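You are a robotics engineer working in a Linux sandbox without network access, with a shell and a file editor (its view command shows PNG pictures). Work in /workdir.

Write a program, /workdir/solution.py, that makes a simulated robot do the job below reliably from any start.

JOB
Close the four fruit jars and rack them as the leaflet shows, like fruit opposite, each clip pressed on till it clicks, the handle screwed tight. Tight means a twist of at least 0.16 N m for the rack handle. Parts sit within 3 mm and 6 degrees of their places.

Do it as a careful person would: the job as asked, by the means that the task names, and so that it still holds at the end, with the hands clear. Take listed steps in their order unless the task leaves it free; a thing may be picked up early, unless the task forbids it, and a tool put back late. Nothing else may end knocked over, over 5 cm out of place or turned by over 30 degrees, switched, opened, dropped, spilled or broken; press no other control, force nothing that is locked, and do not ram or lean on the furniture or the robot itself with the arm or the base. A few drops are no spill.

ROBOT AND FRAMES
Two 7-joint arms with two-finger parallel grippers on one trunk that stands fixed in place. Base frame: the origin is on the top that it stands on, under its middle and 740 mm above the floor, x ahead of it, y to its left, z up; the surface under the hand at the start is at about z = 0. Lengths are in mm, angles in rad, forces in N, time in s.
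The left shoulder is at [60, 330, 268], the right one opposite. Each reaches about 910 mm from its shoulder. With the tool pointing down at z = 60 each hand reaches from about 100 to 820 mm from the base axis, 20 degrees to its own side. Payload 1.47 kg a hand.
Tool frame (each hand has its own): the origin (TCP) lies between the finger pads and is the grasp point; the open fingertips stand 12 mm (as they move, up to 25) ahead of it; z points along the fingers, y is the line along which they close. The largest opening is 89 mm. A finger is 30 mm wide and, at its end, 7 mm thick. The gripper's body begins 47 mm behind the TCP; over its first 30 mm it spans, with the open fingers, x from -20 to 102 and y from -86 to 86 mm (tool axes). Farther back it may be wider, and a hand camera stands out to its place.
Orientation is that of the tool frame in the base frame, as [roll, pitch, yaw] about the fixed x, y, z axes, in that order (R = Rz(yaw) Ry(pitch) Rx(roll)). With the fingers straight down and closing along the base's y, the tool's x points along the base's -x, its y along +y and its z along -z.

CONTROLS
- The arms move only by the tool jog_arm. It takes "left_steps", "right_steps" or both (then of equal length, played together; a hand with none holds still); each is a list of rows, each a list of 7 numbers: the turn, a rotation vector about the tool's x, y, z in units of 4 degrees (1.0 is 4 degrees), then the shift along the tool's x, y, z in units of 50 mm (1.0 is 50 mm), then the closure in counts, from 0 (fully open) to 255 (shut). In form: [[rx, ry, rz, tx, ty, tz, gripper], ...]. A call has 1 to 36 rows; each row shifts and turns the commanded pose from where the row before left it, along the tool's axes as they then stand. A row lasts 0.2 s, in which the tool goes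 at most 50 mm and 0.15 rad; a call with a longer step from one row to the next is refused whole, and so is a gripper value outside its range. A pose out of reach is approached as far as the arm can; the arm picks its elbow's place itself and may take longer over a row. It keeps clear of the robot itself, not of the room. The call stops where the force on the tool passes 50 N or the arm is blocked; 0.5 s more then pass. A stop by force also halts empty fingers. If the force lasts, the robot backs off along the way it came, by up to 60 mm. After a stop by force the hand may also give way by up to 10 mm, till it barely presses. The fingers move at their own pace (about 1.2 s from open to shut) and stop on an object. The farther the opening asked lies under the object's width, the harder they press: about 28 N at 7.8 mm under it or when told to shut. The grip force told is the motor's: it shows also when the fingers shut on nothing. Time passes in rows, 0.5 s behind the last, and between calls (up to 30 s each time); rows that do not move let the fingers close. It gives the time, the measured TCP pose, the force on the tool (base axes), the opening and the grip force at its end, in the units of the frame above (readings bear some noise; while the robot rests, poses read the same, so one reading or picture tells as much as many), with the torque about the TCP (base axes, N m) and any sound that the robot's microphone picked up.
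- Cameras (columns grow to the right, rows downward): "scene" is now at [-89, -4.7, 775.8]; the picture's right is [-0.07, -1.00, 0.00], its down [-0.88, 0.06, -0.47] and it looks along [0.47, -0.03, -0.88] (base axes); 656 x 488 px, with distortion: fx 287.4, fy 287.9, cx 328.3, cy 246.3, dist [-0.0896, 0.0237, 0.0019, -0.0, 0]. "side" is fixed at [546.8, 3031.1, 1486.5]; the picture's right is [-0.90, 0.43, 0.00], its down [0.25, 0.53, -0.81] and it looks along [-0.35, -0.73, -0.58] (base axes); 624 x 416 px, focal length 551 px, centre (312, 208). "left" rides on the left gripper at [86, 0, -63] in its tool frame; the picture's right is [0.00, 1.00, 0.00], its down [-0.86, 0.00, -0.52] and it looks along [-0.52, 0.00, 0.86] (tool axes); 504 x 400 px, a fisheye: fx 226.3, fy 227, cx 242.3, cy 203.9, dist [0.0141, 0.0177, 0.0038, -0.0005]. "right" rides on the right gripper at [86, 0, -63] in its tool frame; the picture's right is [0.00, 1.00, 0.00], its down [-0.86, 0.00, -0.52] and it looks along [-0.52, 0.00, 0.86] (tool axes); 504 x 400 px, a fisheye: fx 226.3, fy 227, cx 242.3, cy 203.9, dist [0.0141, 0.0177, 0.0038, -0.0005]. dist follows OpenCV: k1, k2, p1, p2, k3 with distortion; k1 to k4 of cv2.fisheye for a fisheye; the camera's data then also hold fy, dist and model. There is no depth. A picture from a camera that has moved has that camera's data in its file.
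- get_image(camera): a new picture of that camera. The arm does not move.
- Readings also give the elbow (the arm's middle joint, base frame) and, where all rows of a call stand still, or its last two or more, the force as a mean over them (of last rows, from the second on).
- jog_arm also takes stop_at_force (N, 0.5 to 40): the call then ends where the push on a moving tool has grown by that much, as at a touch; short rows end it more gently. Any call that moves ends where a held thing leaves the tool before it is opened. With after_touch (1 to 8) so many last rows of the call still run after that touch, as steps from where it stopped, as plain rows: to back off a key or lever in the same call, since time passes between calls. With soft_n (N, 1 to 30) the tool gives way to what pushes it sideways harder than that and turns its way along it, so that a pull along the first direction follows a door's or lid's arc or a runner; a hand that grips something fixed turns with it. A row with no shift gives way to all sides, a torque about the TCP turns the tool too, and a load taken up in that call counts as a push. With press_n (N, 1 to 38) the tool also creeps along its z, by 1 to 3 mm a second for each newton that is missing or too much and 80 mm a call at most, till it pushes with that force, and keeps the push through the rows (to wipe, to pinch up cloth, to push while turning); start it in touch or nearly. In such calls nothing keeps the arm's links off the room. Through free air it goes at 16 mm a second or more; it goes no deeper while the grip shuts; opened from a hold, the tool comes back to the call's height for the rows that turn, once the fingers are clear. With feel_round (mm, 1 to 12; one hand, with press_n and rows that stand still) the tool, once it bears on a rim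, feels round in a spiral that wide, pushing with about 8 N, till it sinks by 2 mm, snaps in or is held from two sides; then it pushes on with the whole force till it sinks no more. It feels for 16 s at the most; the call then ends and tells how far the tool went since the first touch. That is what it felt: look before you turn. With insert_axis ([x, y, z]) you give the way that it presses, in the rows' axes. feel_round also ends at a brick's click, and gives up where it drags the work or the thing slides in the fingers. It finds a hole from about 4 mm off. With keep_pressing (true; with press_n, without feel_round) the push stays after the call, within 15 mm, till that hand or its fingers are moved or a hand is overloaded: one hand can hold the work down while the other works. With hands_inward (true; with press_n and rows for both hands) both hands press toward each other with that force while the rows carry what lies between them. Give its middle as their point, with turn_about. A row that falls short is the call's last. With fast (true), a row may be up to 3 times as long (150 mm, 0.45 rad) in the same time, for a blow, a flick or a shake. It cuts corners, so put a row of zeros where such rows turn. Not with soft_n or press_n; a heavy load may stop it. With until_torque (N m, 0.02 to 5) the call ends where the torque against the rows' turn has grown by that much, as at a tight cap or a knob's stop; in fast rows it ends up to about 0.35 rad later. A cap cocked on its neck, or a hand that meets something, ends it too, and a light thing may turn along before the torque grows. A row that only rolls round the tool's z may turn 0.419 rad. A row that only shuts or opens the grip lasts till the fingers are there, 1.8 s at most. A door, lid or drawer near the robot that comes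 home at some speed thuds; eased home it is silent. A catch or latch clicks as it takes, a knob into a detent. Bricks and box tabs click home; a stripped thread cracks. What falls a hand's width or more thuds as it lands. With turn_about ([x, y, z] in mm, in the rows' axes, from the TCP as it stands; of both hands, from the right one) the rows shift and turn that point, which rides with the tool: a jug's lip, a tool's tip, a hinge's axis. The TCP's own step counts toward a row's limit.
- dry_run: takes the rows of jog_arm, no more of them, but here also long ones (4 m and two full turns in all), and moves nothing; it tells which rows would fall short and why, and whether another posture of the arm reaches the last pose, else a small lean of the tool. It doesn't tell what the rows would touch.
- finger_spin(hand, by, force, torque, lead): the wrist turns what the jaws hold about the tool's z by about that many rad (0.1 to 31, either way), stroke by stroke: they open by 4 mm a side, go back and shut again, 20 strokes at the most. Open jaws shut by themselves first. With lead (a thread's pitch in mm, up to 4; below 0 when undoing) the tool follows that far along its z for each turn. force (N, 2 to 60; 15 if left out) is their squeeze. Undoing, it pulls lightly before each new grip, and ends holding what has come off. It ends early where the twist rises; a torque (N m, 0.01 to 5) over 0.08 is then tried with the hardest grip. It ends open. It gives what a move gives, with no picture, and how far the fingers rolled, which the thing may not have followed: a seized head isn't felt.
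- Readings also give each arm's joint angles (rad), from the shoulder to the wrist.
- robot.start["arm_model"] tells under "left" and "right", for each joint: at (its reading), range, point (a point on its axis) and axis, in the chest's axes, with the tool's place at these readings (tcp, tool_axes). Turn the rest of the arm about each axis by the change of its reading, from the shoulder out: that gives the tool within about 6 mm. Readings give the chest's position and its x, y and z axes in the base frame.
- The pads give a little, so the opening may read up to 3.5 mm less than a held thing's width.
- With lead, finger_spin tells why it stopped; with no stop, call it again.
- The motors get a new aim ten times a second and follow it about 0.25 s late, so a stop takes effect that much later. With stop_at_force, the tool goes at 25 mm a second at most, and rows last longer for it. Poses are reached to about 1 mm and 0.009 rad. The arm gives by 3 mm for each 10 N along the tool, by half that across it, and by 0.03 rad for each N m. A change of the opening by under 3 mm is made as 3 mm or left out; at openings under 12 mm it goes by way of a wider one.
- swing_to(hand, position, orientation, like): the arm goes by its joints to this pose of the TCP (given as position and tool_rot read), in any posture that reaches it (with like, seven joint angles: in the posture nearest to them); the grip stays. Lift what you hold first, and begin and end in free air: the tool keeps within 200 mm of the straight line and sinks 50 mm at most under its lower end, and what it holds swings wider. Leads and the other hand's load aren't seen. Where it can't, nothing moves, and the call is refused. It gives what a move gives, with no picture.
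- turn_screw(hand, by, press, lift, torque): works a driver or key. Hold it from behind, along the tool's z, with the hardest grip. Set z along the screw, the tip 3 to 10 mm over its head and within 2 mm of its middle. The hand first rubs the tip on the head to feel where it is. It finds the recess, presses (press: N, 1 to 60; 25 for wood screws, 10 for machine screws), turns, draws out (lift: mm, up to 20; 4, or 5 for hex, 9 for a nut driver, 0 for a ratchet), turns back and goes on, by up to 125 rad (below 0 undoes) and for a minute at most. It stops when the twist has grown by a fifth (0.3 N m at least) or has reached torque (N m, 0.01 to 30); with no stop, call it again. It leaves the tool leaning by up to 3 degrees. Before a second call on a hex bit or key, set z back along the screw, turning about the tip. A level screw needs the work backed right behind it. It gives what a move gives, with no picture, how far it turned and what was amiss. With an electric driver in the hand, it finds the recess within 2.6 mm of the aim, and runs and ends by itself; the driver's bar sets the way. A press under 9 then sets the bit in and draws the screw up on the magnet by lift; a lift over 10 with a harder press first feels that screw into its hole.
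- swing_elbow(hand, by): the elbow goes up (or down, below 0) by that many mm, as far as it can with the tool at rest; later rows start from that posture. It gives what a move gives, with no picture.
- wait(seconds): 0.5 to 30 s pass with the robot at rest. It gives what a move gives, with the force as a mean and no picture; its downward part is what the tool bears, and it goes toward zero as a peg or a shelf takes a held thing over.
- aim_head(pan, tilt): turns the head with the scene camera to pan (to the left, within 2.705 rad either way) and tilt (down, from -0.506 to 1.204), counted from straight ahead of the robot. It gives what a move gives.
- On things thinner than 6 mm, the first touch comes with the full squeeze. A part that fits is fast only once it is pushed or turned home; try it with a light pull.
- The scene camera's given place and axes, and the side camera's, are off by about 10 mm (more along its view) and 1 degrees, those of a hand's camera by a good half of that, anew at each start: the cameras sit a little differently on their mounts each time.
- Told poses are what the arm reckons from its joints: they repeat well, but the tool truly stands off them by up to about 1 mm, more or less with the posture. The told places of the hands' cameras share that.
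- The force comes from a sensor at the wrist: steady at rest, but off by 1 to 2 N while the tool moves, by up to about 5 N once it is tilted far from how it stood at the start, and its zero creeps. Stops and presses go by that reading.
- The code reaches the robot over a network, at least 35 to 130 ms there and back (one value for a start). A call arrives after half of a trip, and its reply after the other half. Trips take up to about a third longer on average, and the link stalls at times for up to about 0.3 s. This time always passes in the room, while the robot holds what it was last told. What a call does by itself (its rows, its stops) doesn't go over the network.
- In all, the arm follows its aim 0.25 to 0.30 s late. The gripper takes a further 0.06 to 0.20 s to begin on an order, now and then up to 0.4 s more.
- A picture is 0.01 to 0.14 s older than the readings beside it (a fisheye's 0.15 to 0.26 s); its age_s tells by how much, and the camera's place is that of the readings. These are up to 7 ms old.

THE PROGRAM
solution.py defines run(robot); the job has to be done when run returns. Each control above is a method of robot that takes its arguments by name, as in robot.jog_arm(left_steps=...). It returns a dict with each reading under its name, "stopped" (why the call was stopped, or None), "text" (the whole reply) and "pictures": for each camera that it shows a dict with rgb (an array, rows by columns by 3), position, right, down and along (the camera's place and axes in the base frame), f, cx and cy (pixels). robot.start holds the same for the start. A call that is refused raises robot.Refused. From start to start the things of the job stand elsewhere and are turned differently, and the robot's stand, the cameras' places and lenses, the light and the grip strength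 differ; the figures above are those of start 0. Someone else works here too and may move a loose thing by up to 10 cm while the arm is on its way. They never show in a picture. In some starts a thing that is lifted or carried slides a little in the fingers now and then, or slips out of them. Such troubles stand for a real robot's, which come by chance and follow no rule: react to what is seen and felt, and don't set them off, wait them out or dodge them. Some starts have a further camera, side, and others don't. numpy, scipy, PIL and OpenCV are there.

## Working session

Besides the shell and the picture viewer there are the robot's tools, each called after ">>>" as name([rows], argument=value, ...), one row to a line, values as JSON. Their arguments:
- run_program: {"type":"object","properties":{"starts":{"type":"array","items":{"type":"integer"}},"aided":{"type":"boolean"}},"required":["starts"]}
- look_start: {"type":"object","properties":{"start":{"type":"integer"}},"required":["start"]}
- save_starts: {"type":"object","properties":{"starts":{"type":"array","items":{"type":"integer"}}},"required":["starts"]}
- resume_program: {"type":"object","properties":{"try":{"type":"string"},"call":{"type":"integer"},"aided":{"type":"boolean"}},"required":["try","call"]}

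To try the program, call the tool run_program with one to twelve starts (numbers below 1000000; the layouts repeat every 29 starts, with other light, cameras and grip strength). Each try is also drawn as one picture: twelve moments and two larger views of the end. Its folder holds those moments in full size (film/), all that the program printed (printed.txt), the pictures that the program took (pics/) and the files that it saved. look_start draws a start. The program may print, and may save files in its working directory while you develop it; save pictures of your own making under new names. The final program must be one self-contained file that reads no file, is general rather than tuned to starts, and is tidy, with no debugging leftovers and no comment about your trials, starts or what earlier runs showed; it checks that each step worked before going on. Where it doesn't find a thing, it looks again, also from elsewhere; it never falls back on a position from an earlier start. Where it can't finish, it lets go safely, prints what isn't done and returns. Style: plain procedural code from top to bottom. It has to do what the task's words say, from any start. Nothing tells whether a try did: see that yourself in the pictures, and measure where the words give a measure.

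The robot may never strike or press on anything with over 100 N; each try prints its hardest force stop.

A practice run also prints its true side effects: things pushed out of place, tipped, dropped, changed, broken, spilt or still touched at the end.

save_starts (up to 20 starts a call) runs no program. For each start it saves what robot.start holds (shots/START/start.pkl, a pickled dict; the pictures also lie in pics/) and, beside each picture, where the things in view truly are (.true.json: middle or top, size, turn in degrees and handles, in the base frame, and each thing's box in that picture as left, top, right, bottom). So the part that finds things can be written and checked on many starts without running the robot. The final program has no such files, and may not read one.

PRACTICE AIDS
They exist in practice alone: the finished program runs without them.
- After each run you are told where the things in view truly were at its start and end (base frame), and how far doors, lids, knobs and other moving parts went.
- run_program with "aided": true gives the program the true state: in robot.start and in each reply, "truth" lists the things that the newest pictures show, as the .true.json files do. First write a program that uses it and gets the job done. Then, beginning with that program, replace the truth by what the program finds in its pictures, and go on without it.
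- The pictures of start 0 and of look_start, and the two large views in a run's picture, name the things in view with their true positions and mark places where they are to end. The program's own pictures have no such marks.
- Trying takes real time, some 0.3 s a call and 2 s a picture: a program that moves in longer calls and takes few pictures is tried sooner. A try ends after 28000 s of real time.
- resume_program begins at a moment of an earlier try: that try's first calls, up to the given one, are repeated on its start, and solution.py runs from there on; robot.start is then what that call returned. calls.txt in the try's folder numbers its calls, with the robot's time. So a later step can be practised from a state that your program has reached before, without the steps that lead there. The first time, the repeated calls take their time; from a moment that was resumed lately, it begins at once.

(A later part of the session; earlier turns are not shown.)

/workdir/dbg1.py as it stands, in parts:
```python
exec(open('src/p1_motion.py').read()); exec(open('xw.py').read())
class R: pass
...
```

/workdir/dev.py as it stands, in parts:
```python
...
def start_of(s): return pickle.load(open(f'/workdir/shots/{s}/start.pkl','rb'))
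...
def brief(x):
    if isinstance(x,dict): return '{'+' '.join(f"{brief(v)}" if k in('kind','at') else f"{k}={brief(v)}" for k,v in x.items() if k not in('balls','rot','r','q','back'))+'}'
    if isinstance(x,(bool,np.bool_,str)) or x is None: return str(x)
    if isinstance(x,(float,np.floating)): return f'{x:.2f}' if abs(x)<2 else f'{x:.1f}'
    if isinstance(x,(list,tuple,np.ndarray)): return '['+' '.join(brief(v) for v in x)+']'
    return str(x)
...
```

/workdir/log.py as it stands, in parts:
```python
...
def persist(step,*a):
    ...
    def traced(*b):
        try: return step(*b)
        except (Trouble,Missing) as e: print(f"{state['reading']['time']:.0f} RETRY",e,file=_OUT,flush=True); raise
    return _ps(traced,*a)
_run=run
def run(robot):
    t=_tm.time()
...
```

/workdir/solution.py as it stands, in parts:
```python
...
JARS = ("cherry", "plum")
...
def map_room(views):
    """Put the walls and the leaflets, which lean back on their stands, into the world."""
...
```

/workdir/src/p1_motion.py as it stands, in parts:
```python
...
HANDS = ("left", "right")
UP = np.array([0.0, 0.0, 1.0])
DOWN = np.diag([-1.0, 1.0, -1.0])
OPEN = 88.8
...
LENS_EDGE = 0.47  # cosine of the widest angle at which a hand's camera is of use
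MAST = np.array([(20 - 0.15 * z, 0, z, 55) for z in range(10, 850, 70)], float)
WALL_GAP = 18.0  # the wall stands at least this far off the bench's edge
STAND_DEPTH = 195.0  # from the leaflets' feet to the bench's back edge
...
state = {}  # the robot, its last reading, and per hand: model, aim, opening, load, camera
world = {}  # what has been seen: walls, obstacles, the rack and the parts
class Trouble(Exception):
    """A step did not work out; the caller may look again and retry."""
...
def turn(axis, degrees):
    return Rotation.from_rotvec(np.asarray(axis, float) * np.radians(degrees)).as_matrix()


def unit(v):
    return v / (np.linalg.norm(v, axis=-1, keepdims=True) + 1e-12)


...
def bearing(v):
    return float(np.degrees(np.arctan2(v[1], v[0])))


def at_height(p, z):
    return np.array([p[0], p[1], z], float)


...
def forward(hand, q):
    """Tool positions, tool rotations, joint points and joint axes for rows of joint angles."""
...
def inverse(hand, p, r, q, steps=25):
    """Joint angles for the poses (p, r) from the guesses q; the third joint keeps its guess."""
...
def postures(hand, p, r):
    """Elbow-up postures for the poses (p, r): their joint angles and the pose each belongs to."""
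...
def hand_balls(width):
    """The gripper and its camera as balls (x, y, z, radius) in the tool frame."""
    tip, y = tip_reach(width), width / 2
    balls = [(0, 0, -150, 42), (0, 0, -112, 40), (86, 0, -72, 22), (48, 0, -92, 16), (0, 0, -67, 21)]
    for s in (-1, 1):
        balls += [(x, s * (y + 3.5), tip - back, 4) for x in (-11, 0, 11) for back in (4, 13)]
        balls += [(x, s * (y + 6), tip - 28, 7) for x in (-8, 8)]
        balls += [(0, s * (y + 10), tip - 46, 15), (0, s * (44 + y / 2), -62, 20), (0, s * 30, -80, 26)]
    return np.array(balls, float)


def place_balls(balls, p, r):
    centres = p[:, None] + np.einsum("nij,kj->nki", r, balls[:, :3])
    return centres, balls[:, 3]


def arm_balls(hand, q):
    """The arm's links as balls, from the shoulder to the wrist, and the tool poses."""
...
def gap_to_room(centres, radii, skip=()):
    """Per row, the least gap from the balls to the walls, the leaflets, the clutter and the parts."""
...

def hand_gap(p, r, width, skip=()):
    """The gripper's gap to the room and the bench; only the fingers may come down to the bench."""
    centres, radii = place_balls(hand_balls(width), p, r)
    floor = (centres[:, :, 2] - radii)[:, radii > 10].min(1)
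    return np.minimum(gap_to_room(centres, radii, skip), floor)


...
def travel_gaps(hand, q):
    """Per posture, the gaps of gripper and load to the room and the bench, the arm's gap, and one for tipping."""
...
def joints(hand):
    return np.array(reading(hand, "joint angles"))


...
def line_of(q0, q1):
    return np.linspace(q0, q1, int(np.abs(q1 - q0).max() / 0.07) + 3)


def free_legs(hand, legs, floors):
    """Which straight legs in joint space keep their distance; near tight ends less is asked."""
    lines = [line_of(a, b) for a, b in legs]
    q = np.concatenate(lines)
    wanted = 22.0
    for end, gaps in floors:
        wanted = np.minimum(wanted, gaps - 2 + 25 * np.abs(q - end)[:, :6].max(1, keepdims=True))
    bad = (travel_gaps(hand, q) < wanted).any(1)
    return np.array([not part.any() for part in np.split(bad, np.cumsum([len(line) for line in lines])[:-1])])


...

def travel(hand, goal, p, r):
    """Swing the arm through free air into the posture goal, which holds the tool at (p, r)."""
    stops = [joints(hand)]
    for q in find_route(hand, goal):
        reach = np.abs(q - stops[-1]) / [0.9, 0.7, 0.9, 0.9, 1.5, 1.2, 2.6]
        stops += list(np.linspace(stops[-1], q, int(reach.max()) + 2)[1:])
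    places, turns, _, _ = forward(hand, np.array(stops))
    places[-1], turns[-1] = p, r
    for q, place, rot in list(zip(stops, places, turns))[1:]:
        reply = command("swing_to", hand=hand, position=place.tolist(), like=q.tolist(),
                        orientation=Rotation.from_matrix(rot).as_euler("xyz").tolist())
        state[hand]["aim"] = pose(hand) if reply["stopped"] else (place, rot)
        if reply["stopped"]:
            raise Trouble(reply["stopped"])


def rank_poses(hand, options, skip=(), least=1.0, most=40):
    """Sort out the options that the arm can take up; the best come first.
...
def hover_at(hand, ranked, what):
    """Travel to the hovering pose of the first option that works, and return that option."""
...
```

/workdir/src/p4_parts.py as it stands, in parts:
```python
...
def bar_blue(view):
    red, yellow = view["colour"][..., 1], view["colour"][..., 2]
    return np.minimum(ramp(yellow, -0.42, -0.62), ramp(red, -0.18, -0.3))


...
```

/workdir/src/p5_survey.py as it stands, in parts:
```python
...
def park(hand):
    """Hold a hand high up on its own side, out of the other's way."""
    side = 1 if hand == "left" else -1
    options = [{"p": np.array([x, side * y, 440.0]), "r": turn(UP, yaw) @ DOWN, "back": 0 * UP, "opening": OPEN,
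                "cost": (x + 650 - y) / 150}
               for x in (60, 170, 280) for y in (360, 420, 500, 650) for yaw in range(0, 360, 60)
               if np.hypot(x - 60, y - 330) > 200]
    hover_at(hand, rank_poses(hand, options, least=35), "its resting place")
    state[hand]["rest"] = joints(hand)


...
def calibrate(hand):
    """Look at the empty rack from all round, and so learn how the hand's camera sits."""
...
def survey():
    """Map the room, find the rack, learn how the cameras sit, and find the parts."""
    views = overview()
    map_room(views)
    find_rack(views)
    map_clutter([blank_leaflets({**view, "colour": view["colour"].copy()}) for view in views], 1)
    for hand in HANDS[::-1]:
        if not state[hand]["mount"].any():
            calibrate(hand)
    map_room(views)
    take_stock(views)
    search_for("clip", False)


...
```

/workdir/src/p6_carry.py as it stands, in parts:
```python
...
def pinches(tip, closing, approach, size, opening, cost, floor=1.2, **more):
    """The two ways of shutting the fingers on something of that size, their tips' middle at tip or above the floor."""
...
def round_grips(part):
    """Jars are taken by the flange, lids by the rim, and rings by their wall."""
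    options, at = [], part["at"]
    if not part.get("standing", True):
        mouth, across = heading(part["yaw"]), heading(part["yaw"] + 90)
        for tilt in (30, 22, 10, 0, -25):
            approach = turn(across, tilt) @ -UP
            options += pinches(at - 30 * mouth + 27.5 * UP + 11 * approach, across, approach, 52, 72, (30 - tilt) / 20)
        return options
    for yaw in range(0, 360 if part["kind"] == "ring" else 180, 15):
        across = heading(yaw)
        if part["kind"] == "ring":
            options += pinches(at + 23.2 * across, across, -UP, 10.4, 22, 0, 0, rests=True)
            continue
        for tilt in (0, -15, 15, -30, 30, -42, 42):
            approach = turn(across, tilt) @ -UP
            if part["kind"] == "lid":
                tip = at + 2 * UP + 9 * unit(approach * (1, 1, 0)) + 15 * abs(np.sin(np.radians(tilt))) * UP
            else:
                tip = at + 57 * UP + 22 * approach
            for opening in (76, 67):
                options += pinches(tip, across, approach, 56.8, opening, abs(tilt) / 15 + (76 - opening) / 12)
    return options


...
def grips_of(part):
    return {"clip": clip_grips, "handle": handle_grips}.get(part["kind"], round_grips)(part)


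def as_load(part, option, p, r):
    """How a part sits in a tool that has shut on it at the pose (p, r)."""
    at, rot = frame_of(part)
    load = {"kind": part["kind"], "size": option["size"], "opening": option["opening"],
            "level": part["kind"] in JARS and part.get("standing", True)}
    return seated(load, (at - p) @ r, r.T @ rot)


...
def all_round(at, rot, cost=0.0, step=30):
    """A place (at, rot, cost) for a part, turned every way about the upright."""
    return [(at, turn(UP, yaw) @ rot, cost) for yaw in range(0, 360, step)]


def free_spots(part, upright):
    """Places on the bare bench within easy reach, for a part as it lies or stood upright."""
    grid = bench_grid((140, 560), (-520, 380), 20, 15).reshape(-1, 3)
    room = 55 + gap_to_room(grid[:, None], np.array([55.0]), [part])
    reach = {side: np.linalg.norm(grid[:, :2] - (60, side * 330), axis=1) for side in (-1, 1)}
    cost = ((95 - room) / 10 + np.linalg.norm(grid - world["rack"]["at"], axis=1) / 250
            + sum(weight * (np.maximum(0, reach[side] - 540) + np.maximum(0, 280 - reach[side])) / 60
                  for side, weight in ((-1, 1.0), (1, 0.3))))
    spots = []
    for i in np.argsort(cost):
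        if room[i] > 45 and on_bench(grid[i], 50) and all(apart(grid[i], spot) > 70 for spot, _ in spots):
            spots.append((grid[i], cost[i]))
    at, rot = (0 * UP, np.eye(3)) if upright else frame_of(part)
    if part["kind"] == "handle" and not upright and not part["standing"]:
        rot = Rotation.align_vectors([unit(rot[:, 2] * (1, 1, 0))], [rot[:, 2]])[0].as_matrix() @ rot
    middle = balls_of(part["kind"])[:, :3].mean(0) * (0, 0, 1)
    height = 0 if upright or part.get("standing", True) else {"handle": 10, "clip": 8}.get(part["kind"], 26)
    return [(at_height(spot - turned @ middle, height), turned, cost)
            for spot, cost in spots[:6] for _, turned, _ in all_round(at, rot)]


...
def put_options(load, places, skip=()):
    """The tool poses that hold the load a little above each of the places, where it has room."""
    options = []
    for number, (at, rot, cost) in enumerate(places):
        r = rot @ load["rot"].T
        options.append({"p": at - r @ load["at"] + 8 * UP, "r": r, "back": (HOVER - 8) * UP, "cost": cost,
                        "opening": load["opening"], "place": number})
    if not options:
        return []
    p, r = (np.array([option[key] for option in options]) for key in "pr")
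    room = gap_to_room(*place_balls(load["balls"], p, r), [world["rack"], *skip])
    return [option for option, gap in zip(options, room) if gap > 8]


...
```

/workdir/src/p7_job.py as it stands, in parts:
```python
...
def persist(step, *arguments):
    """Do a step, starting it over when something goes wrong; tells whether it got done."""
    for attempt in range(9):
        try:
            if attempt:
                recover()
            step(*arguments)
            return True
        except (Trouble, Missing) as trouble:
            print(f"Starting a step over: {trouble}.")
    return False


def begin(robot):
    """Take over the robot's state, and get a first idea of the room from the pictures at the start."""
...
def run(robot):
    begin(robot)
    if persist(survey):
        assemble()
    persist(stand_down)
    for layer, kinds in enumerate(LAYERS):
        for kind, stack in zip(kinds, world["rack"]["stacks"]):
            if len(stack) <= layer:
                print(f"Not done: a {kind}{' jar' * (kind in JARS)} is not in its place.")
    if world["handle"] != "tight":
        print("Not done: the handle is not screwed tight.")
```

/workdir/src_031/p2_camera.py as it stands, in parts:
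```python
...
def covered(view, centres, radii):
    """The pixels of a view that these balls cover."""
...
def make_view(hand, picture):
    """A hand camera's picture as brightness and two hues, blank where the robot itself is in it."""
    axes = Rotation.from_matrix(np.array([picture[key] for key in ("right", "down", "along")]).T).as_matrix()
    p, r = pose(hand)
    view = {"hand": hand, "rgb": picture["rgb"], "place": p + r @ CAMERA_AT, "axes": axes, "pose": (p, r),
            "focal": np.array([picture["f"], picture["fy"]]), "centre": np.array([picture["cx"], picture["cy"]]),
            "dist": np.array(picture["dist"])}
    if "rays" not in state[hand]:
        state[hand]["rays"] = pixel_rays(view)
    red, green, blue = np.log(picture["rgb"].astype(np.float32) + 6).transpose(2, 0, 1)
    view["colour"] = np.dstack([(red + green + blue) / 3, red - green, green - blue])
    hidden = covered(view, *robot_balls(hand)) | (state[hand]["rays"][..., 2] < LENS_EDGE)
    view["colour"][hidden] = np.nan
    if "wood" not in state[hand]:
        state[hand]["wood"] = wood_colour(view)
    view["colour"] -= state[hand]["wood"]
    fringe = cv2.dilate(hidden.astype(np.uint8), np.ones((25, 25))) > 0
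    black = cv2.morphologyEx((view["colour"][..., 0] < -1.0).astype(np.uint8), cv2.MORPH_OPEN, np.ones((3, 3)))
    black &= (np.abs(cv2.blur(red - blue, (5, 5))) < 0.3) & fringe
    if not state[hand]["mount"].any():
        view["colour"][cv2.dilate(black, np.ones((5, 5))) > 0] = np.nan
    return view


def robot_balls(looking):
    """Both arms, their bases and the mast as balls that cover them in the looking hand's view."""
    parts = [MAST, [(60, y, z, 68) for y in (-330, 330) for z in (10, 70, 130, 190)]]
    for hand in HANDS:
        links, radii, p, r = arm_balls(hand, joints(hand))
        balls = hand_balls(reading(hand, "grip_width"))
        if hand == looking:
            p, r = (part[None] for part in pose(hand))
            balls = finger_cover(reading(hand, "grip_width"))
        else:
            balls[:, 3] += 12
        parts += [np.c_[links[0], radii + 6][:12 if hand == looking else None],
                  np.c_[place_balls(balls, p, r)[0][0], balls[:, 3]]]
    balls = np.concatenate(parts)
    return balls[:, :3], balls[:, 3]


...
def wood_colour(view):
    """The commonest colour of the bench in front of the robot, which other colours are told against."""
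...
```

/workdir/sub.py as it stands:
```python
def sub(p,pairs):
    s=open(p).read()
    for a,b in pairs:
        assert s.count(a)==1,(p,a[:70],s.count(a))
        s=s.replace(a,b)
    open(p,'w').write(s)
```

View /workdir/v/a.png

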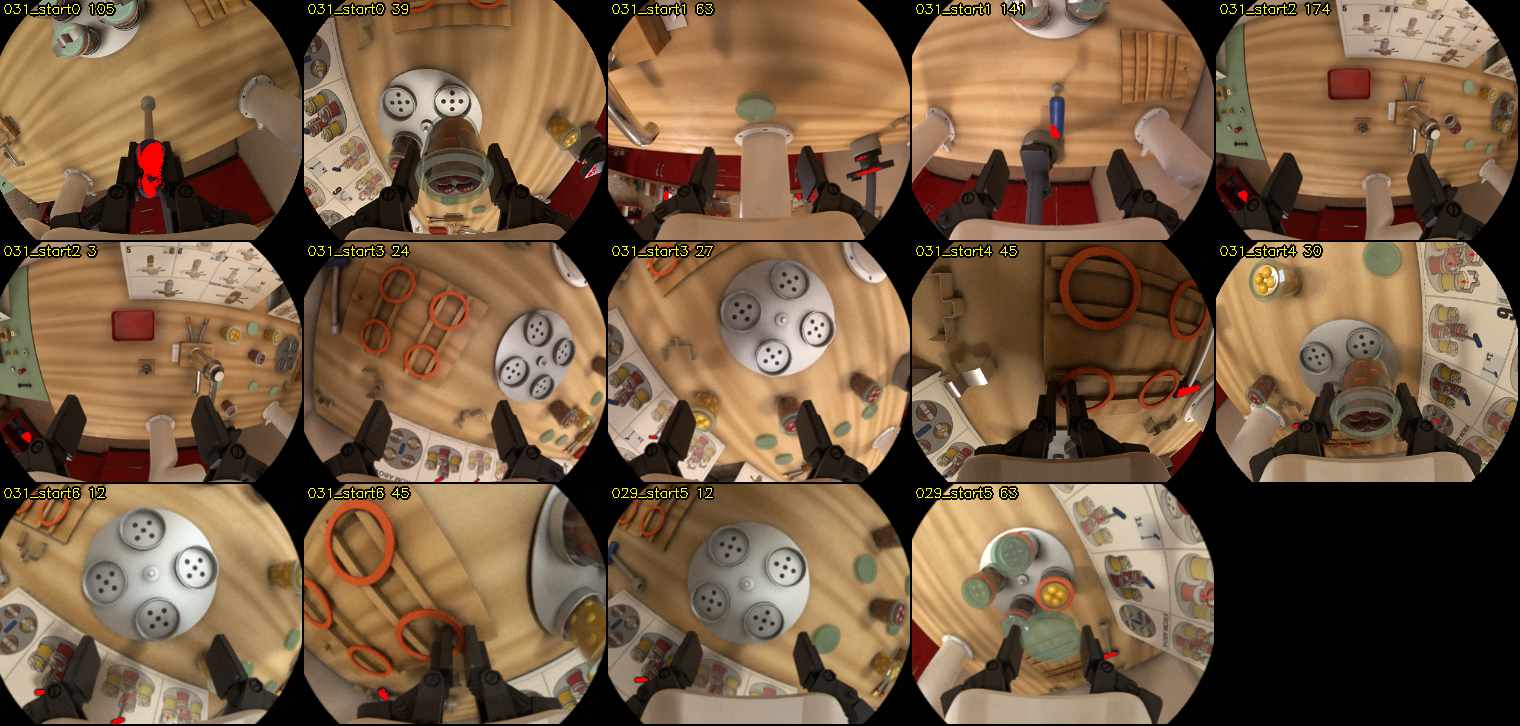

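```bash
cd /workdir && cat > e1.py <<'E'
from sub import sub
sub('src/p2_camera.py',[
('''    hidden = covered(view, *robot_balls(hand)) | (state[hand]["rays"][..., 2] < LENS_EDGE)
    view["colour"][hidden] = np.nan
    if "wood" not in state[hand]:
        state[hand]["wood"] = wood_colour(view)
    view["colour"] -= state[hand]["wood"]
''','''    hidden = covered(view, *arms_cover(hand)) | (state[hand]["rays"][..., 2] < LENS_EDGE)
    view["colour"][hidden] = np.nan
    if "wood" not in state[hand]:
        state[hand]["wood"] = wood_colour(view)
    view["colour"] -= state[hand]["wood"]
    handle_in_front = cv2.dilate((bar_blue(view) > 0.4).astype(np.uint8), np.ones((13, 13))) > 0
    hidden |= covered(view, TRUNK[:, :3], TRUNK[:, 3]) & ~handle_in_front
    view["colour"][hidden] = np.nan
'''),
('''def robot_balls(looking):
    """Both arms, their bases and the mast as balls that cover them in the looking hand's view."""
    parts = [MAST, [(60, y, z, 68) for y in (-330, 330) for z in (10, 70, 130, 190)]]
''','''def arms_cover(looking):
    """Both arms as balls that cover them in the looking hand's view."""
    parts = []
''')])
sub('src/p1_motion.py',[
('''WALL_GAP =''','''TRUNK = np.r_[MAST, [(60, y, z, 68) for y in (-330, 330) for z in (10, 70, 130, 190)]]
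WALL_GAP ='''),
('''(48, 0, -92, 16), (0, 0, -67, 21)]''','''(48, 0, -92, 16), (0, 0, -67, 21),
             (-45, 0, -112, 18)]'''),
('''def hand_gap(p, r, width, skip=()):
    """The gripper's gap to the room and the bench; only the fingers may come down to the bench."""
    centres, radii = place_balls(hand_balls(width), p, r)
    floor = (centres[:, :, 2] - radii)[:, radii > 10].min(1)
    return np.minimum(gap_to_room(centres, radii, skip), floor)
''','''def bench_gap(p, r, width):
    """How high the gripper, bar its fingers, stays above the bench."""
    centres, radii = place_balls(hand_balls(width), p, r)
    return (centres[:, :, 2] - radii)[:, radii > 10].min(1)


def hand_gap(p, r, width, skip=()):
    return np.minimum(gap_to_room(*place_balls(hand_balls(width), p, r), skip), bench_gap(p, r, width))
''')])
sub('src/p6_carry.py',[
('''    room = gap_to_room(*place_balls(load["balls"], p, r), [world["rack"], *skip])
    return [option for option, gap in zip(options, room) if gap > 8]
''','''    room = np.minimum(gap_to_room(*place_balls(load["balls"], p, r), [world["rack"], *skip]),
                      bench_gap(p, r, load["opening"]) - 2)
    return [option for option, gap in zip(options, room) if gap > 8]
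'''),
('''            options += pinches(at + 23.2 * across, across, -UP, 10.4, 22, 0, 0, rests=True)
            continue
''','''            options += pinches(at + 23.2 * across, across, -UP, 10.4, 22, 0, 0, rests=True)
            for tilt in (-18, 18):
                approach = turn(across, tilt) @ -UP
                tip = at + 25.3 * across + 10.5 * unit(approach * (1, 1, 0)) + 4.6 * UP
                options += pinches(tip, across, approach, 7.5, 20, 3, 0, rests=True)
            continue
'''),
('''    return [(at_height(spot - turned @ middle, height), turned, cost)
            for spot, cost in spots[:6] for _, turned, _ in all_round(at, rot)]
''','''    places = [(at_height(spot - turned @ middle, height), turned, cost)
              for spot, cost in spots[:6] for _, turned, _ in all_round(at, rot)]
    return places if upright else with_room_to_grip(part, places)


def with_room_to_grip(part, places):
    """The places, dearer where the hand would lack the room to take the part up again."""
    ats, rots = (np.array([place[k] for place in places]).reshape(-1, *shape) for k, shape in ((0, [3]), (1, [3, 3])))
    gaps = []
    for option in sorted((o for o in grips_of(part) if o["final"]), key=lambda o: o["cost"])[:2]:
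        load = as_load(part, option, option["p"], option["r"])
        r = rots @ load["rot"].T
        gaps.append(hand_gap(ats - r @ load["at"], r, option["opening"], [part]) if places else [])
    return [(at, rot, cost + max(0, 8 - gap) / 2) for (at, rot, cost), gap in zip(places, np.min(gaps, 0))]
''')])
sub('src/p5_survey.py',[
('''    """Hold a hand high up on its own side, out of the other's way."""
    side = 1 if hand == "left" else -1
    options = [{"p": np.array([x, side * y, 440.0]), "r": turn(UP, yaw) @ DOWN, "back": 0 * UP, "opening": OPEN,
                "cost": (x + 650 - y) / 150}
               for x in (60, 170, 280) for y in (360, 420, 500, 650) for yaw in range(0, 360, 60)
               if np.hypot(x - 60, y - 330) > 200]
    hover_at(hand, rank_poses(hand, options, least=35), "its resting place")
    state[hand]["rest"] = joints(hand)
''','''    """Lean an arm back with its hand high up, turned outward as far as there is room, out of the other's way."""
    rests = np.array([(outward, -1.1, 0, 1.5, 0, 1.6, 0) for outward in (0.9, 0.5, 0.25, 0)])
    roomy = travel_gaps(hand, rests).min(1) > 25
    rest = rests[roomy][0] if roomy.any() else rests[-1]
    p, r, _, _ = forward(hand, rest)
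    travel(hand, rest, p[0], r[0])
    state[hand]["rest"] = rest
''')])
E
python e1.py && cat > t30.py <<'E'
exec(open('dev.py').read())
np.set_printoptions(precision=0,suppress=True,linewidth=200)
class R: Refused=KeyError
r=R(); r.start=start_of(6); begin(r); print(world['bench']['edge'])
for h in HANDS:
  for o in (0.9,0.5,0.25,0):
    q=np.array([o,-1.1,0,1.5,0,1.6,0]); c,rad,p,rr=arm_balls(h,q); print(h,o,'tcp',p[0],'z',(rr[0][:,2]*100),'elbow',c[0,6],'min',(c[0]-rad[:,None]).min(0),'max',(c[0]+rad[:,None]).max(0),travel_gaps(h,q[None]))
E
python t30.py
```

```text
481.0
left 0.9 tcp [110. 267. 760.] z [ 57. -71. -42.] elbow [-88. 516. 448.] min [-149.  221.  212.] max [116. 653. 914.] [[ 40. 689.  32.  55.]]
left 0.5 tcp [131. 292. 760.] z [ 80. -44. -42.] elbow [-148.  444.  448.] min [-219.  200.  212.] max [116. 587. 914.] [[ 40. 689.  32.  55.]]
left 0.25 tcp [138. 310. 760.] z [ 88. -23. -42.] elbow [-170.  389.  448.] min [-250.  192.  212.] max [116. 529. 914.] [[ 40. 689.  32.  55.]]
left 0 tcp [140. 330. 760.] z [ 91.  -0. -42.] elbow [-178.  330.  448.] min [-278.  189.  212.] max [116. 471. 914.] [[ 40. 689.  32.  55.]]
right 0.9 tcp [ 110. -267.  760.] z [ 57.  71. -42.] elbow [ -88. -516.  448.] min [-149. -653.  212.] max [ 116. -221.  914.] [[  40.  689. -162.   55.]]
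right 0.5 tcp [ 131. -291.  760.] z [ 80.  44. -42.] elbow [-148. -444.  448.] min [-219. -587.  212.] max [ 116. -199.  914.] [[ 40. 689. -96.  55.]]
right 0.25 tcp [ 138. -310.  760.] z [ 88.  22. -42.] elbow [-170. -389.  448.] min [-250. -528.  212.] max [ 116. -191.  914.] [[ 40. 689. -37.  55.]]
right 0 tcp [ 140. -330.  760.] z [ 91.  -0. -42.] elbow [-178. -330.  448.] min [-278. -471.  212.] max [ 116. -189.  914.] [[ 40. 689.  20.  55.]]
```

```bash
cd /workdir && ls shots/*/pics/*side.png | wc -l && python - <<'E'
import glob,cv2,numpy as np
fs=sorted(glob.glob('/workdir/shots/*/pics/*side.png'),key=lambda f:int(f.split('/')[3]))
ims=[]
for f in fs[:12]:
    im=cv2.imread(f); im=cv2.resize(im,(468,312)); cv2.putText(im,f.split('/')[3],(3,15),0,0.6,(0,255,255),2); ims.append(im)
cv2.imwrite('/workdir/v/a.png',np.vstack([np.hstack(ims[i:i+3]) for i in range(0,12,3)]))
E
```

```text
7Traceback (most recent call last):
  File "<stdin>", line 6, in <module>
    return _nx.concatenate(arrs, 1, dtype=dtype, casting=casting)
           ~~~~~~~~~~~~~~~^^^^^^^^^^^^^^^^^^^^^^^^^^^^^^^^^^^^^^^
ValueError: need at least one array to concatenate
```

View /workdir/v/a.png

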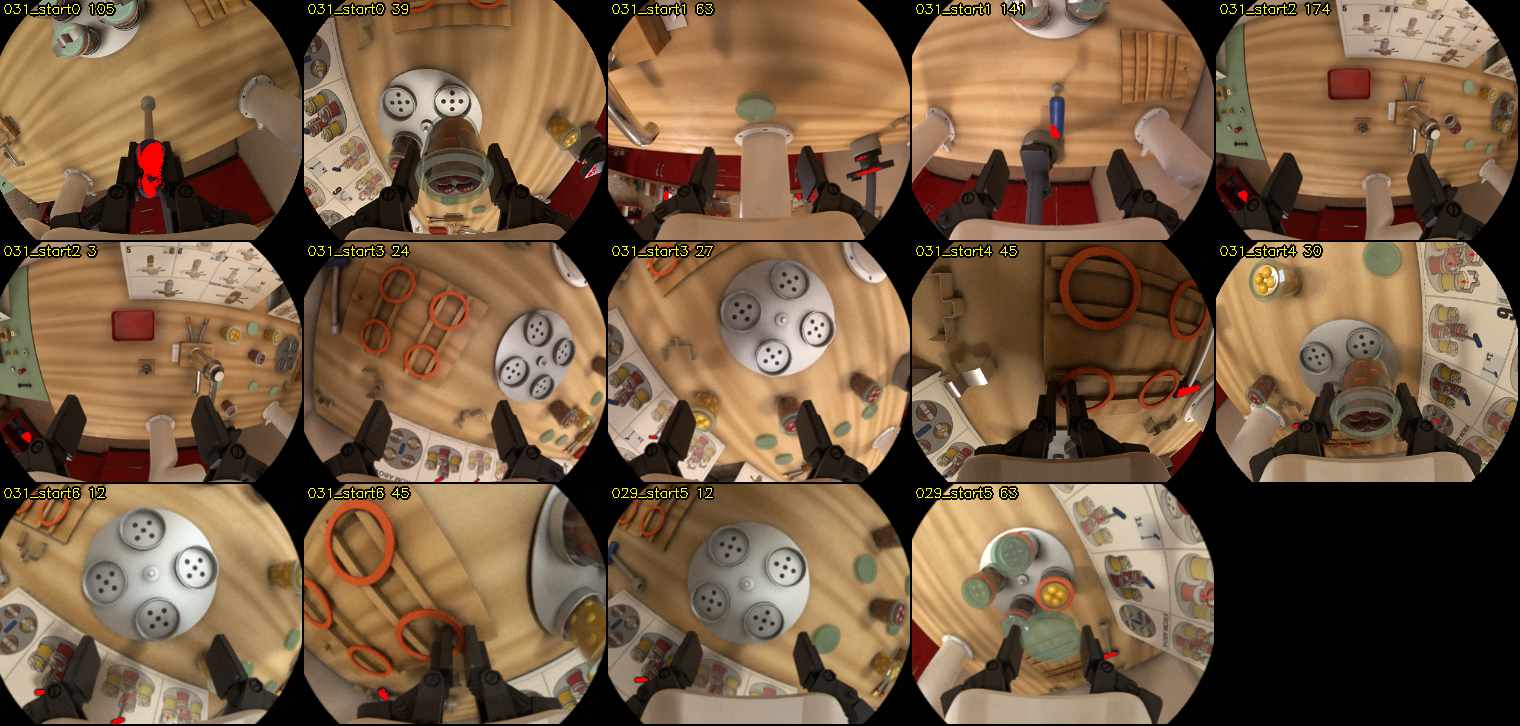

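```bash
cd /workdir && python - <<'E'
import glob,cv2,numpy as np
fs=sorted(glob.glob('/workdir/shots/*/pics/*side.png'),key=lambda f:int(f.split('/')[3]))
ims=[]
for f in fs[:6]:
    im=cv2.imread(f); im=cv2.resize(im,(468,312)); cv2.putText(im,f.split('/')[3],(3,15),0,0.6,(0,255,255),2); ims.append(im)
cv2.imwrite('/workdir/v/a.png',np.vstack([np.hstack(ims[i:i+3]) for i in range(0,6,3)]))
E
```

```text
(no output)
```

View /workdir/v/a.png

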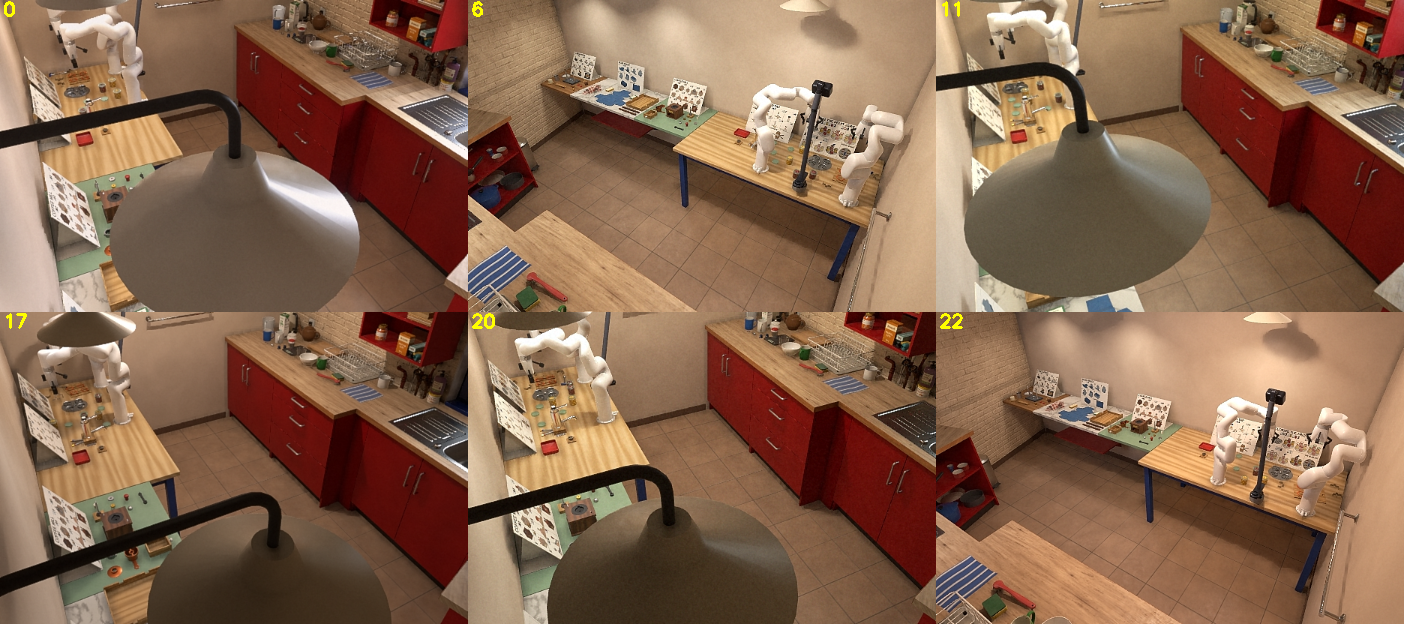

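```bash
cd /workdir && export OMP_NUM_THREADS=1 OPENBLAS_NUM_THREADS=1; (python t27.py $(seq 0 2 28) > v/p0.txt 2>&1 &) ; python t27.py $(seq 1 2 27) > v/p1.txt 2>&1; sleep 25; cat v/p0.txt v/p1.txt | sort -n | cut -c1-420 | awk '{ if ($0 ~ /\[!/) print; else print $1, "ok", $NF}'
```

```text
0 ok 17s
1 ok 20s
2 ok 15s
3 ok 15s
4 ok 14s
5 ok 17s
6 ok 17s
7 [185.0 -46.0] |r0=r0 r0=r0 r0=r0 r0=r0 |r0=r0 r0=r0 l0=l0 l0=l0 |l0=l0 l15=l15 l0=l0 l0=l0 |r15[!clip0 can't get to spot: no clear way for the arm] r30>r30r22>r68r0=r0 r15>r15r30>r60l0=l0 l0=l0 |l0=l0  19s
8 ok 20s
9 ok 15s
10 [389.0 -290.0] |r0=r0 r0=r0 l15=l15 l15=l15 |r0=r0 r0=r0 r0=r0 r0=r0 |r0=r0 r0=r0 r0=r0 l15=l15 |l22>l68l0=l0 r0>r0r30>r60r0=r0 [!clip2 no hand can take the clip] r0=r0 |r0=r0  16s
11 ok 14s
12 ok 18s
13 [355.0 -59.0] |r0=r0 r0=r0 r0=r0 r0=r0 |r0=r0 r0=r0 l0=l0 l0=l0 |l15=l15 l0=l0 [!lid2 can't get to pick: no clear way for the arm] [!lid3 can't get to pick: no clear way for the arm] |r0=r0 [!clip1 can't get to pick: no clear way for the arm] [!clip2 can't get to pick: no clear way for the arm] r0=r0 |r0=r0  20s
14 ok 15s
15 ok 17s
16 ok 14s
17 [331.0 -48.0] |[!cherry0 can't get to pick: no clear way for the arm] [!plum1 can't get to pick: no clear way for the arm] [!cherry2 can't get to pick: no clear way for the arm] [!plum3 can't get to pick: no clear way for the arm] |r0=r0 l0=l0 l0=l0 l0=l0 |r15=r15 r0=r0 r0=r0 r0=r0 |r0=r0 r0=r0 r30>r60r0=r0 r0=r0 |r0=r0  22s
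18 ok 15s
19 ok 17s
20 ok 15s
21 ok 18s
22 ok 15s
23 ok 17s
24 ok 14s
25 ok 17s
26 ok 17s
27 ok 16s
28 [368.0 -31.0] |r0=r0 r0=r0 r0=r0 r15=r15 |r0=r0 l0=l0 l0=l0 l0=l0 |r15=r15 r15=r15 r0=r0 r0=r0 |r30>r60r0=r0 [!clip1 can't get to pick: no clear way for the arm] [!clip2 can't get to pick: no clear way for the arm] r0=r0 |r0=r0  22s
```

```bash
cd /workdir && cat > e2.py <<'E'
import re
s=open('src/p1_motion.py').read()
a=s.index('def free_legs'); b=s.index('def travel(hand')
new='''def free_legs(hand, legs, floors, wanted):
    """Which straight legs in joint space keep the wanted distance; near tight ends less is asked."""
    if not legs:
        return np.zeros(0, bool)
    lines = [line_of(a, b) for a, b in legs]
    q = np.concatenate(lines)
    for end, gaps in floors:
        wanted = np.minimum(wanted, gaps - 2 + 25 * np.abs(q - end)[:, :6].max(1, keepdims=True))
    bad = (travel_gaps(hand, q) < wanted).any(1)
    return np.array([not part.any() for part in np.split(bad, np.cumsum([len(line) for line in lines])[:-1])])


def waypoints(hand, starts, ends, spread, random):
    """Postures scattered about and above the lines from some of the starts to some of the ends."""
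    first, last = (random.choice(postures, 60) for postures in (starts, ends))
    share = random.uniform(0, 1, (60, 7))
    share[:30] = share[:30, :1].round()
    via = first + share * (last - first)
    p, r, _, _ = forward(hand, via)
    p += random.normal(0, 150 * spread, p.shape) + UP * random.uniform(np.where(p[:, 2:] > 400, -150, 20), 200)
    load = state[hand]["load"]
    if load and load["level"]:
        r = np.array([turn(UP, bearing(x)) @ load["rot"].T for x in r @ load["rot"][:, 0]])
    via[:, 2] += random.normal(0, spread, 60)
    via, good = inverse(hand, p, r, via, 15)
    return via[good]


def find_route(hand, goal):
    """Postures that lead to the goal: straight, else along two trees of paths grown from either end."""
    start, random = joints(hand), np.random.default_rng(0)
    floors = list(zip((start, goal), travel_gaps(hand, np.array([start, goal]))))
    if free_legs(hand, [(start, goal)], floors, 22.0)[0]:
        return [goal]
    trees = [[[start]], [[goal]]]
    tips = lambda paths: np.array([path[-1] for path in paths])
    for spread, wanted in ((0.15, 22), (0.4, 22), (0.8, 22), (0.4, 15), (0.6, 15), (0.3, 9), (0.6, 9), (0.8, 9)):
        via = waypoints(hand, *map(tips, trees), spread, random)
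        via = via[travel_gaps(hand, via).min(1) > wanted] if len(via) else via
        for paths in trees:
            grown = [paths[k] + [v] for v in via for k in np.argsort(np.abs(tips(paths) - v).sum(1))[:2]]
            free = free_legs(hand, [path[-2:] for path in grown], floors, wanted)
            paths += list({path[-1].tobytes(): path for path, ok in zip(grown, free) if ok}.values())
        routes = sorted(((a, b) for a in trees[0] for b in trees[1]), key=lambda pair: (
            2 * np.abs(pair[0][-1] - pair[1][-1]).sum() + np.abs(np.diff(pair[0] + pair[1][::-1], axis=0)).sum()))[:60]
        for (a, b), free in zip(routes, free_legs(hand, [(a[-1], b[-1]) for a, b in routes], floors, wanted)):
            if free:
                return (a + b[::-1][a[-1] is b[-1] or np.array_equal(a[-1], b[-1]):])[1:]
    raise Trouble("no clear way for the arm")


'''
new=new.replace("a + b[::-1][a[-1] is b[-1] or np.array_equal(a[-1], b[-1]):]","a + b[::-1][np.array_equal(a[-1], b[-1]):]")
open('src/p1_motion.py','w').write(s[:a]+new+s[b:])
E
python e2.py; cat > d2.py <<'E'
_fr=find_route
def find_route(hand,goal):
    t=time.time()
    try: o=_fr(hand,goal)
    except Trouble: out.append(f'(X{time.time()-t:.0f}s)'); raise
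    if len(o)>2 or time.time()-t>1.5: out.append(f'({len(o)}:{time.time()-t:.1f}s)')
    return o
E
export OMP_NUM_THREADS=1 OPENBLAS_NUM_THREADS=1; (DBG=d2.py python t27.py 7 13 > v/p0.txt 2>&1 &) ; DBG=d2.py python t27.py 17 28 10 > v/p1.txt 2>&1; sleep 5; cat v/p0.txt v/p1.txt | cut -c1-520
```

```text
7 [185.0 -46.0] |(3:0.2s)r0=r0 r0=r0 r0=r0 r0=r0 |r0=r0 r0=r0 (3:0.3s)l0=l0 l0=l0 |l0=l0 l15=l15 l0=l0 l0=l0 |(3:0.1s)r0(3:0.7s)>r0r30>r60r0=r0 r30>r30r22>r68r0=r0 r15>r15r30>r60l0=l0 l0=l0 |l0=l0  18s
13 [355.0 -59.0] |(4:0.5s)r0=r0 r0=r0 r0=r0 r0=r0 |r0=r0 r0=r0 (3:0.2s)l0=l0 l0=l0 |l15=l15 l0=l0 (4:0.5s)r0=r0 r0=r0 |r0=r0 (4:0.5s)r0(4:0.7s)>r0r30>r60r0=r0 r30>r30r22>r68r0=r0 r0=r0 |r0=r0  17s
17 [331.0 -48.0] |(4:0.5s)r0=r0 r0=r0 r15=r15 r0(3:0.4s)=r0 |r0=r0 (3:0.3s)l0=l0 l0=l0 l0=l0 |(4:0.5s)r15=r15 r0=r0 r0=r0 r0=r0 |r0=r0 r0=r0 r30>r60r0=r0 r0=r0 |r0=r0  13s
28 [368.0 -31.0] |(4:0.5s)r0=r0 r0=r0 r0=r0 r15=r15 |r0=r0 (4:0.4s)l0=l0 l0=l0 l0=l0 |(5:0.5s)r15=r15 r15=r15 r0=r0 r0=r0 |(3:0.1s)r30(3:0.4s)>r60r0=r0 (5:1.1s)r15(6:0.8s)>r15r30>r60r0=r0 (X2s)(5:1.5s)r15(4:0.6s)>r15r30>r60r0=r0 r0=r0 |r0=r0  24s
10 [389.0 -290.0] |r0=r0 r0=r0 l15=l15 l15=l15 |r0=r0 r0=r0 r0=r0 r0=r0 |r0=r0 r0=r0 r0=r0 l15=l15 |l22>l68l0=l0 r0(3:0.2s)>r0r30>r60r0=r0 [!clip2 no hand can take the clip] r0=r0 |r0=r0  14s
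```

```bash
cd /workdir && cat > d3.py <<'E'
np.set_printoptions(precision=1,suppress=True,linewidth=200)
_mr=make_room
def make_room(part):
    print(brief(part),world['bench']['edge'],brief(world['bench']['side']),world['bench']['foot'],[brief(p) for p in world['parts'] if p['kind'] in('clip','board')],brief(world['rack']))
    G=grips_of(part); R=[]
    for x in G:
        g=hand_gap(x['p'][None],x['r'][None],x['opening'],[part])[0]
        R.append((g,np.degrees(np.arccos(-x['r'][2,2])).round(),x['size'],x['opening'],[len(postures(h,x['p'][None],x['r'][None])[0]) for h in HANDS],[len(rank_poses(h,[x],[part],-6)) for h in HANDS]))
    for r in sorted(R,key=lambda r:-r[0])[:8]: print(brief(r))
    _mr(part)
E
DBG=d3.py python t27.py 10 | cut -c1-600
```

```text
{clip [518.5 -287.0 0.00] yaw=-90.0 standing=False} 736.0 [0.00 -1.00 0.00] 561.0 ['{clip [518.5 -287.0 0.00] yaw=-90.0 standing=False}', '{board [354.0 -525.0 0.00] yaw=0.00}'] {rack [389.0 -290.0 0.00] yaw=0.00 stacks=[[cherry ring lid clip] [plum ring lid clip] [cherry ring lid] [plum ring lid]]}
[-0.69 15.0 64.4 78 [0 7] [0 3]]
[-0.69 15.0 64.4 72 [0 7] [0 3]]
[-5.1 15.0 13.5 26 [7 11] [7 8]]
[-5.1 15.0 13.5 26 [7 11] [7 8]]
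[-5.1 15.0 13.5 26 [0 11] [0 9]]
[-5.1 15.0 13.5 26 [0 11] [0 9]]
[-5.4 0.00 13.5 26 [0 11] [0 9]]
[-5.4 0.00 13.5 26 [0 11] [0 9]]
10 [389.0 -290.0] |r0=r0 r0=r0 l15=l15 l15=l15 |r0=r0 r0=r0 r0=r0 r0=r0 |r0=r0 r0=r0 r0=r0 l15=l15 |l22>l68l0=l0 r0>r0r30>r60r0=r0 [!clip2 no hand can take the clip] r0=r0 |r0=r0  16s
```

```bash
cd /workdir && cat > e3.py <<'E'
from sub import sub
sub('src/p5_survey.py',[
('''    for hand in HANDS[::-1]:
        if not state[hand]["mount"].any():
            calibrate(hand)
    map_room(views)
''','''    calibrate("right")
    try:
        calibrate("left")
    except Trouble as trouble:
        print(f"Going on without the left hand: {trouble}.")
    map_room(views)
''')])
sub('src/p7_job.py',[
('''        except (Trouble, Missing) as trouble:
            print(f"Starting''','''        except (Trouble, Missing, ArithmeticError, LookupError, ValueError) as trouble:
            print(f"Starting'''),
('''        for kind, stack in zip(kinds, world["rack"]["stacks"]):
            if len(stack) <= layer:
                print(f"Not done: a {kind}{' jar' * (kind in JARS)} is not in its place.")
''','''        lacking = sum(len(stack) <= layer for stack in world["rack"]["stacks"])
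        if lacking:
            print(f"Not done: {lacking} of the {kinds[0] if layer else 'jar'}s not in place.")
'''),
('''"Not done: the handle is not screwed tight."''','''"Not done: the handle not screwed tight."''')])
sub('log.py',[
('''        except (Trouble,Missing) as e: print(f"{state['reading']['time']:.0f} RETRY",e,file=_OUT,flush=True); raise
''','''        except (Trouble,Missing) as e: print(f"{state['reading']['time']:.0f} RETRY",e,file=_OUT,flush=True); raise
        except Exception:
            import traceback; print('RETRY CRASH',traceback.format_exc()[-900:],file=_OUT,flush=True); raise
''')])
E
python e3.py && sh mk.sh && python -c "import ast;ast.parse(open('solution.py').read())" && cat ev.py
```

```text
# events from truth: in-hand drift, and moves of things not held
exec(open('/workdir/dev.py').read())
for d in sys.argv[1:]:
    L=load_log(d); print('#',d); prev=None; held=None; out=[]
    for n,c in enumerate(L['calls']):
        T=c['truth']; rd=c['reading']; h=c['hand']
        if not T or not h or h+'_position' not in rd: continue
        p,r=tool_of(rd,h); ld=c['load']; me=None; tag='/'.join(x for x in c['tag'].split('/') if x not in('glide','shift','hover_at','fetch'))[-36:]
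        if ld:
            S=[t for t in T if t['name']==NAMES.get(ld['kind'],'rack handle') and np.linalg.norm(np.array(t['centre'])-p)<130]
            if S:
                me=t=min(S,key=lambda t:np.linalg.norm(np.array(t['centre'])-p-r@ld['balls'][:,:3].mean(0))); q=(np.array(t['centre'])-p)@r
                if held is None: held=(q,t['tilt'])
                elif np.linalg.norm(q-held[0])>3 or (ld['kind'] not in('clip','handle') and abs(t['tilt']-held[1])>6):
                    out.append(f"  {rd['time']:.0f}s {tag} {ld['kind']} slid {np.round(r@(q-held[0]),0)} tilt {t['tilt']} w {rd[h+'_grip_width']} z {p[2]:.0f}"); held=(q,t['tilt'])
        else: held=None
        if prev and c['name']!='get_image' and len(prev)==len(T) and all(a['name']==b['name'] for a,b in zip(prev,T)):
            D=[(a,b) for a,b in zip(prev,T) if b is not me and np.linalg.norm(np.array(a['centre'])-b['centre'])>(12 if 'let_go' in c['tag'] else 5) and not any(b['centre']==x['centre'] for x in prev)]
            for a,b in D[:2]:
                if np.linalg.norm(np.array(a['centre'])-b['centre'])<160 or b['centre'][2]<a['centre'][2]-20: out.append(f"  {rd['time']:.0f}s {tag} MOVED {a['name']} {np.int_(a['centre'])}->{np.int_(b['centre'])} yaw {b['yaw']-a['yaw']} tilt {b['tilt']} tcp {np.int_(p)}")
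        prev=T
    print('\n'.join(out[:14]))
```

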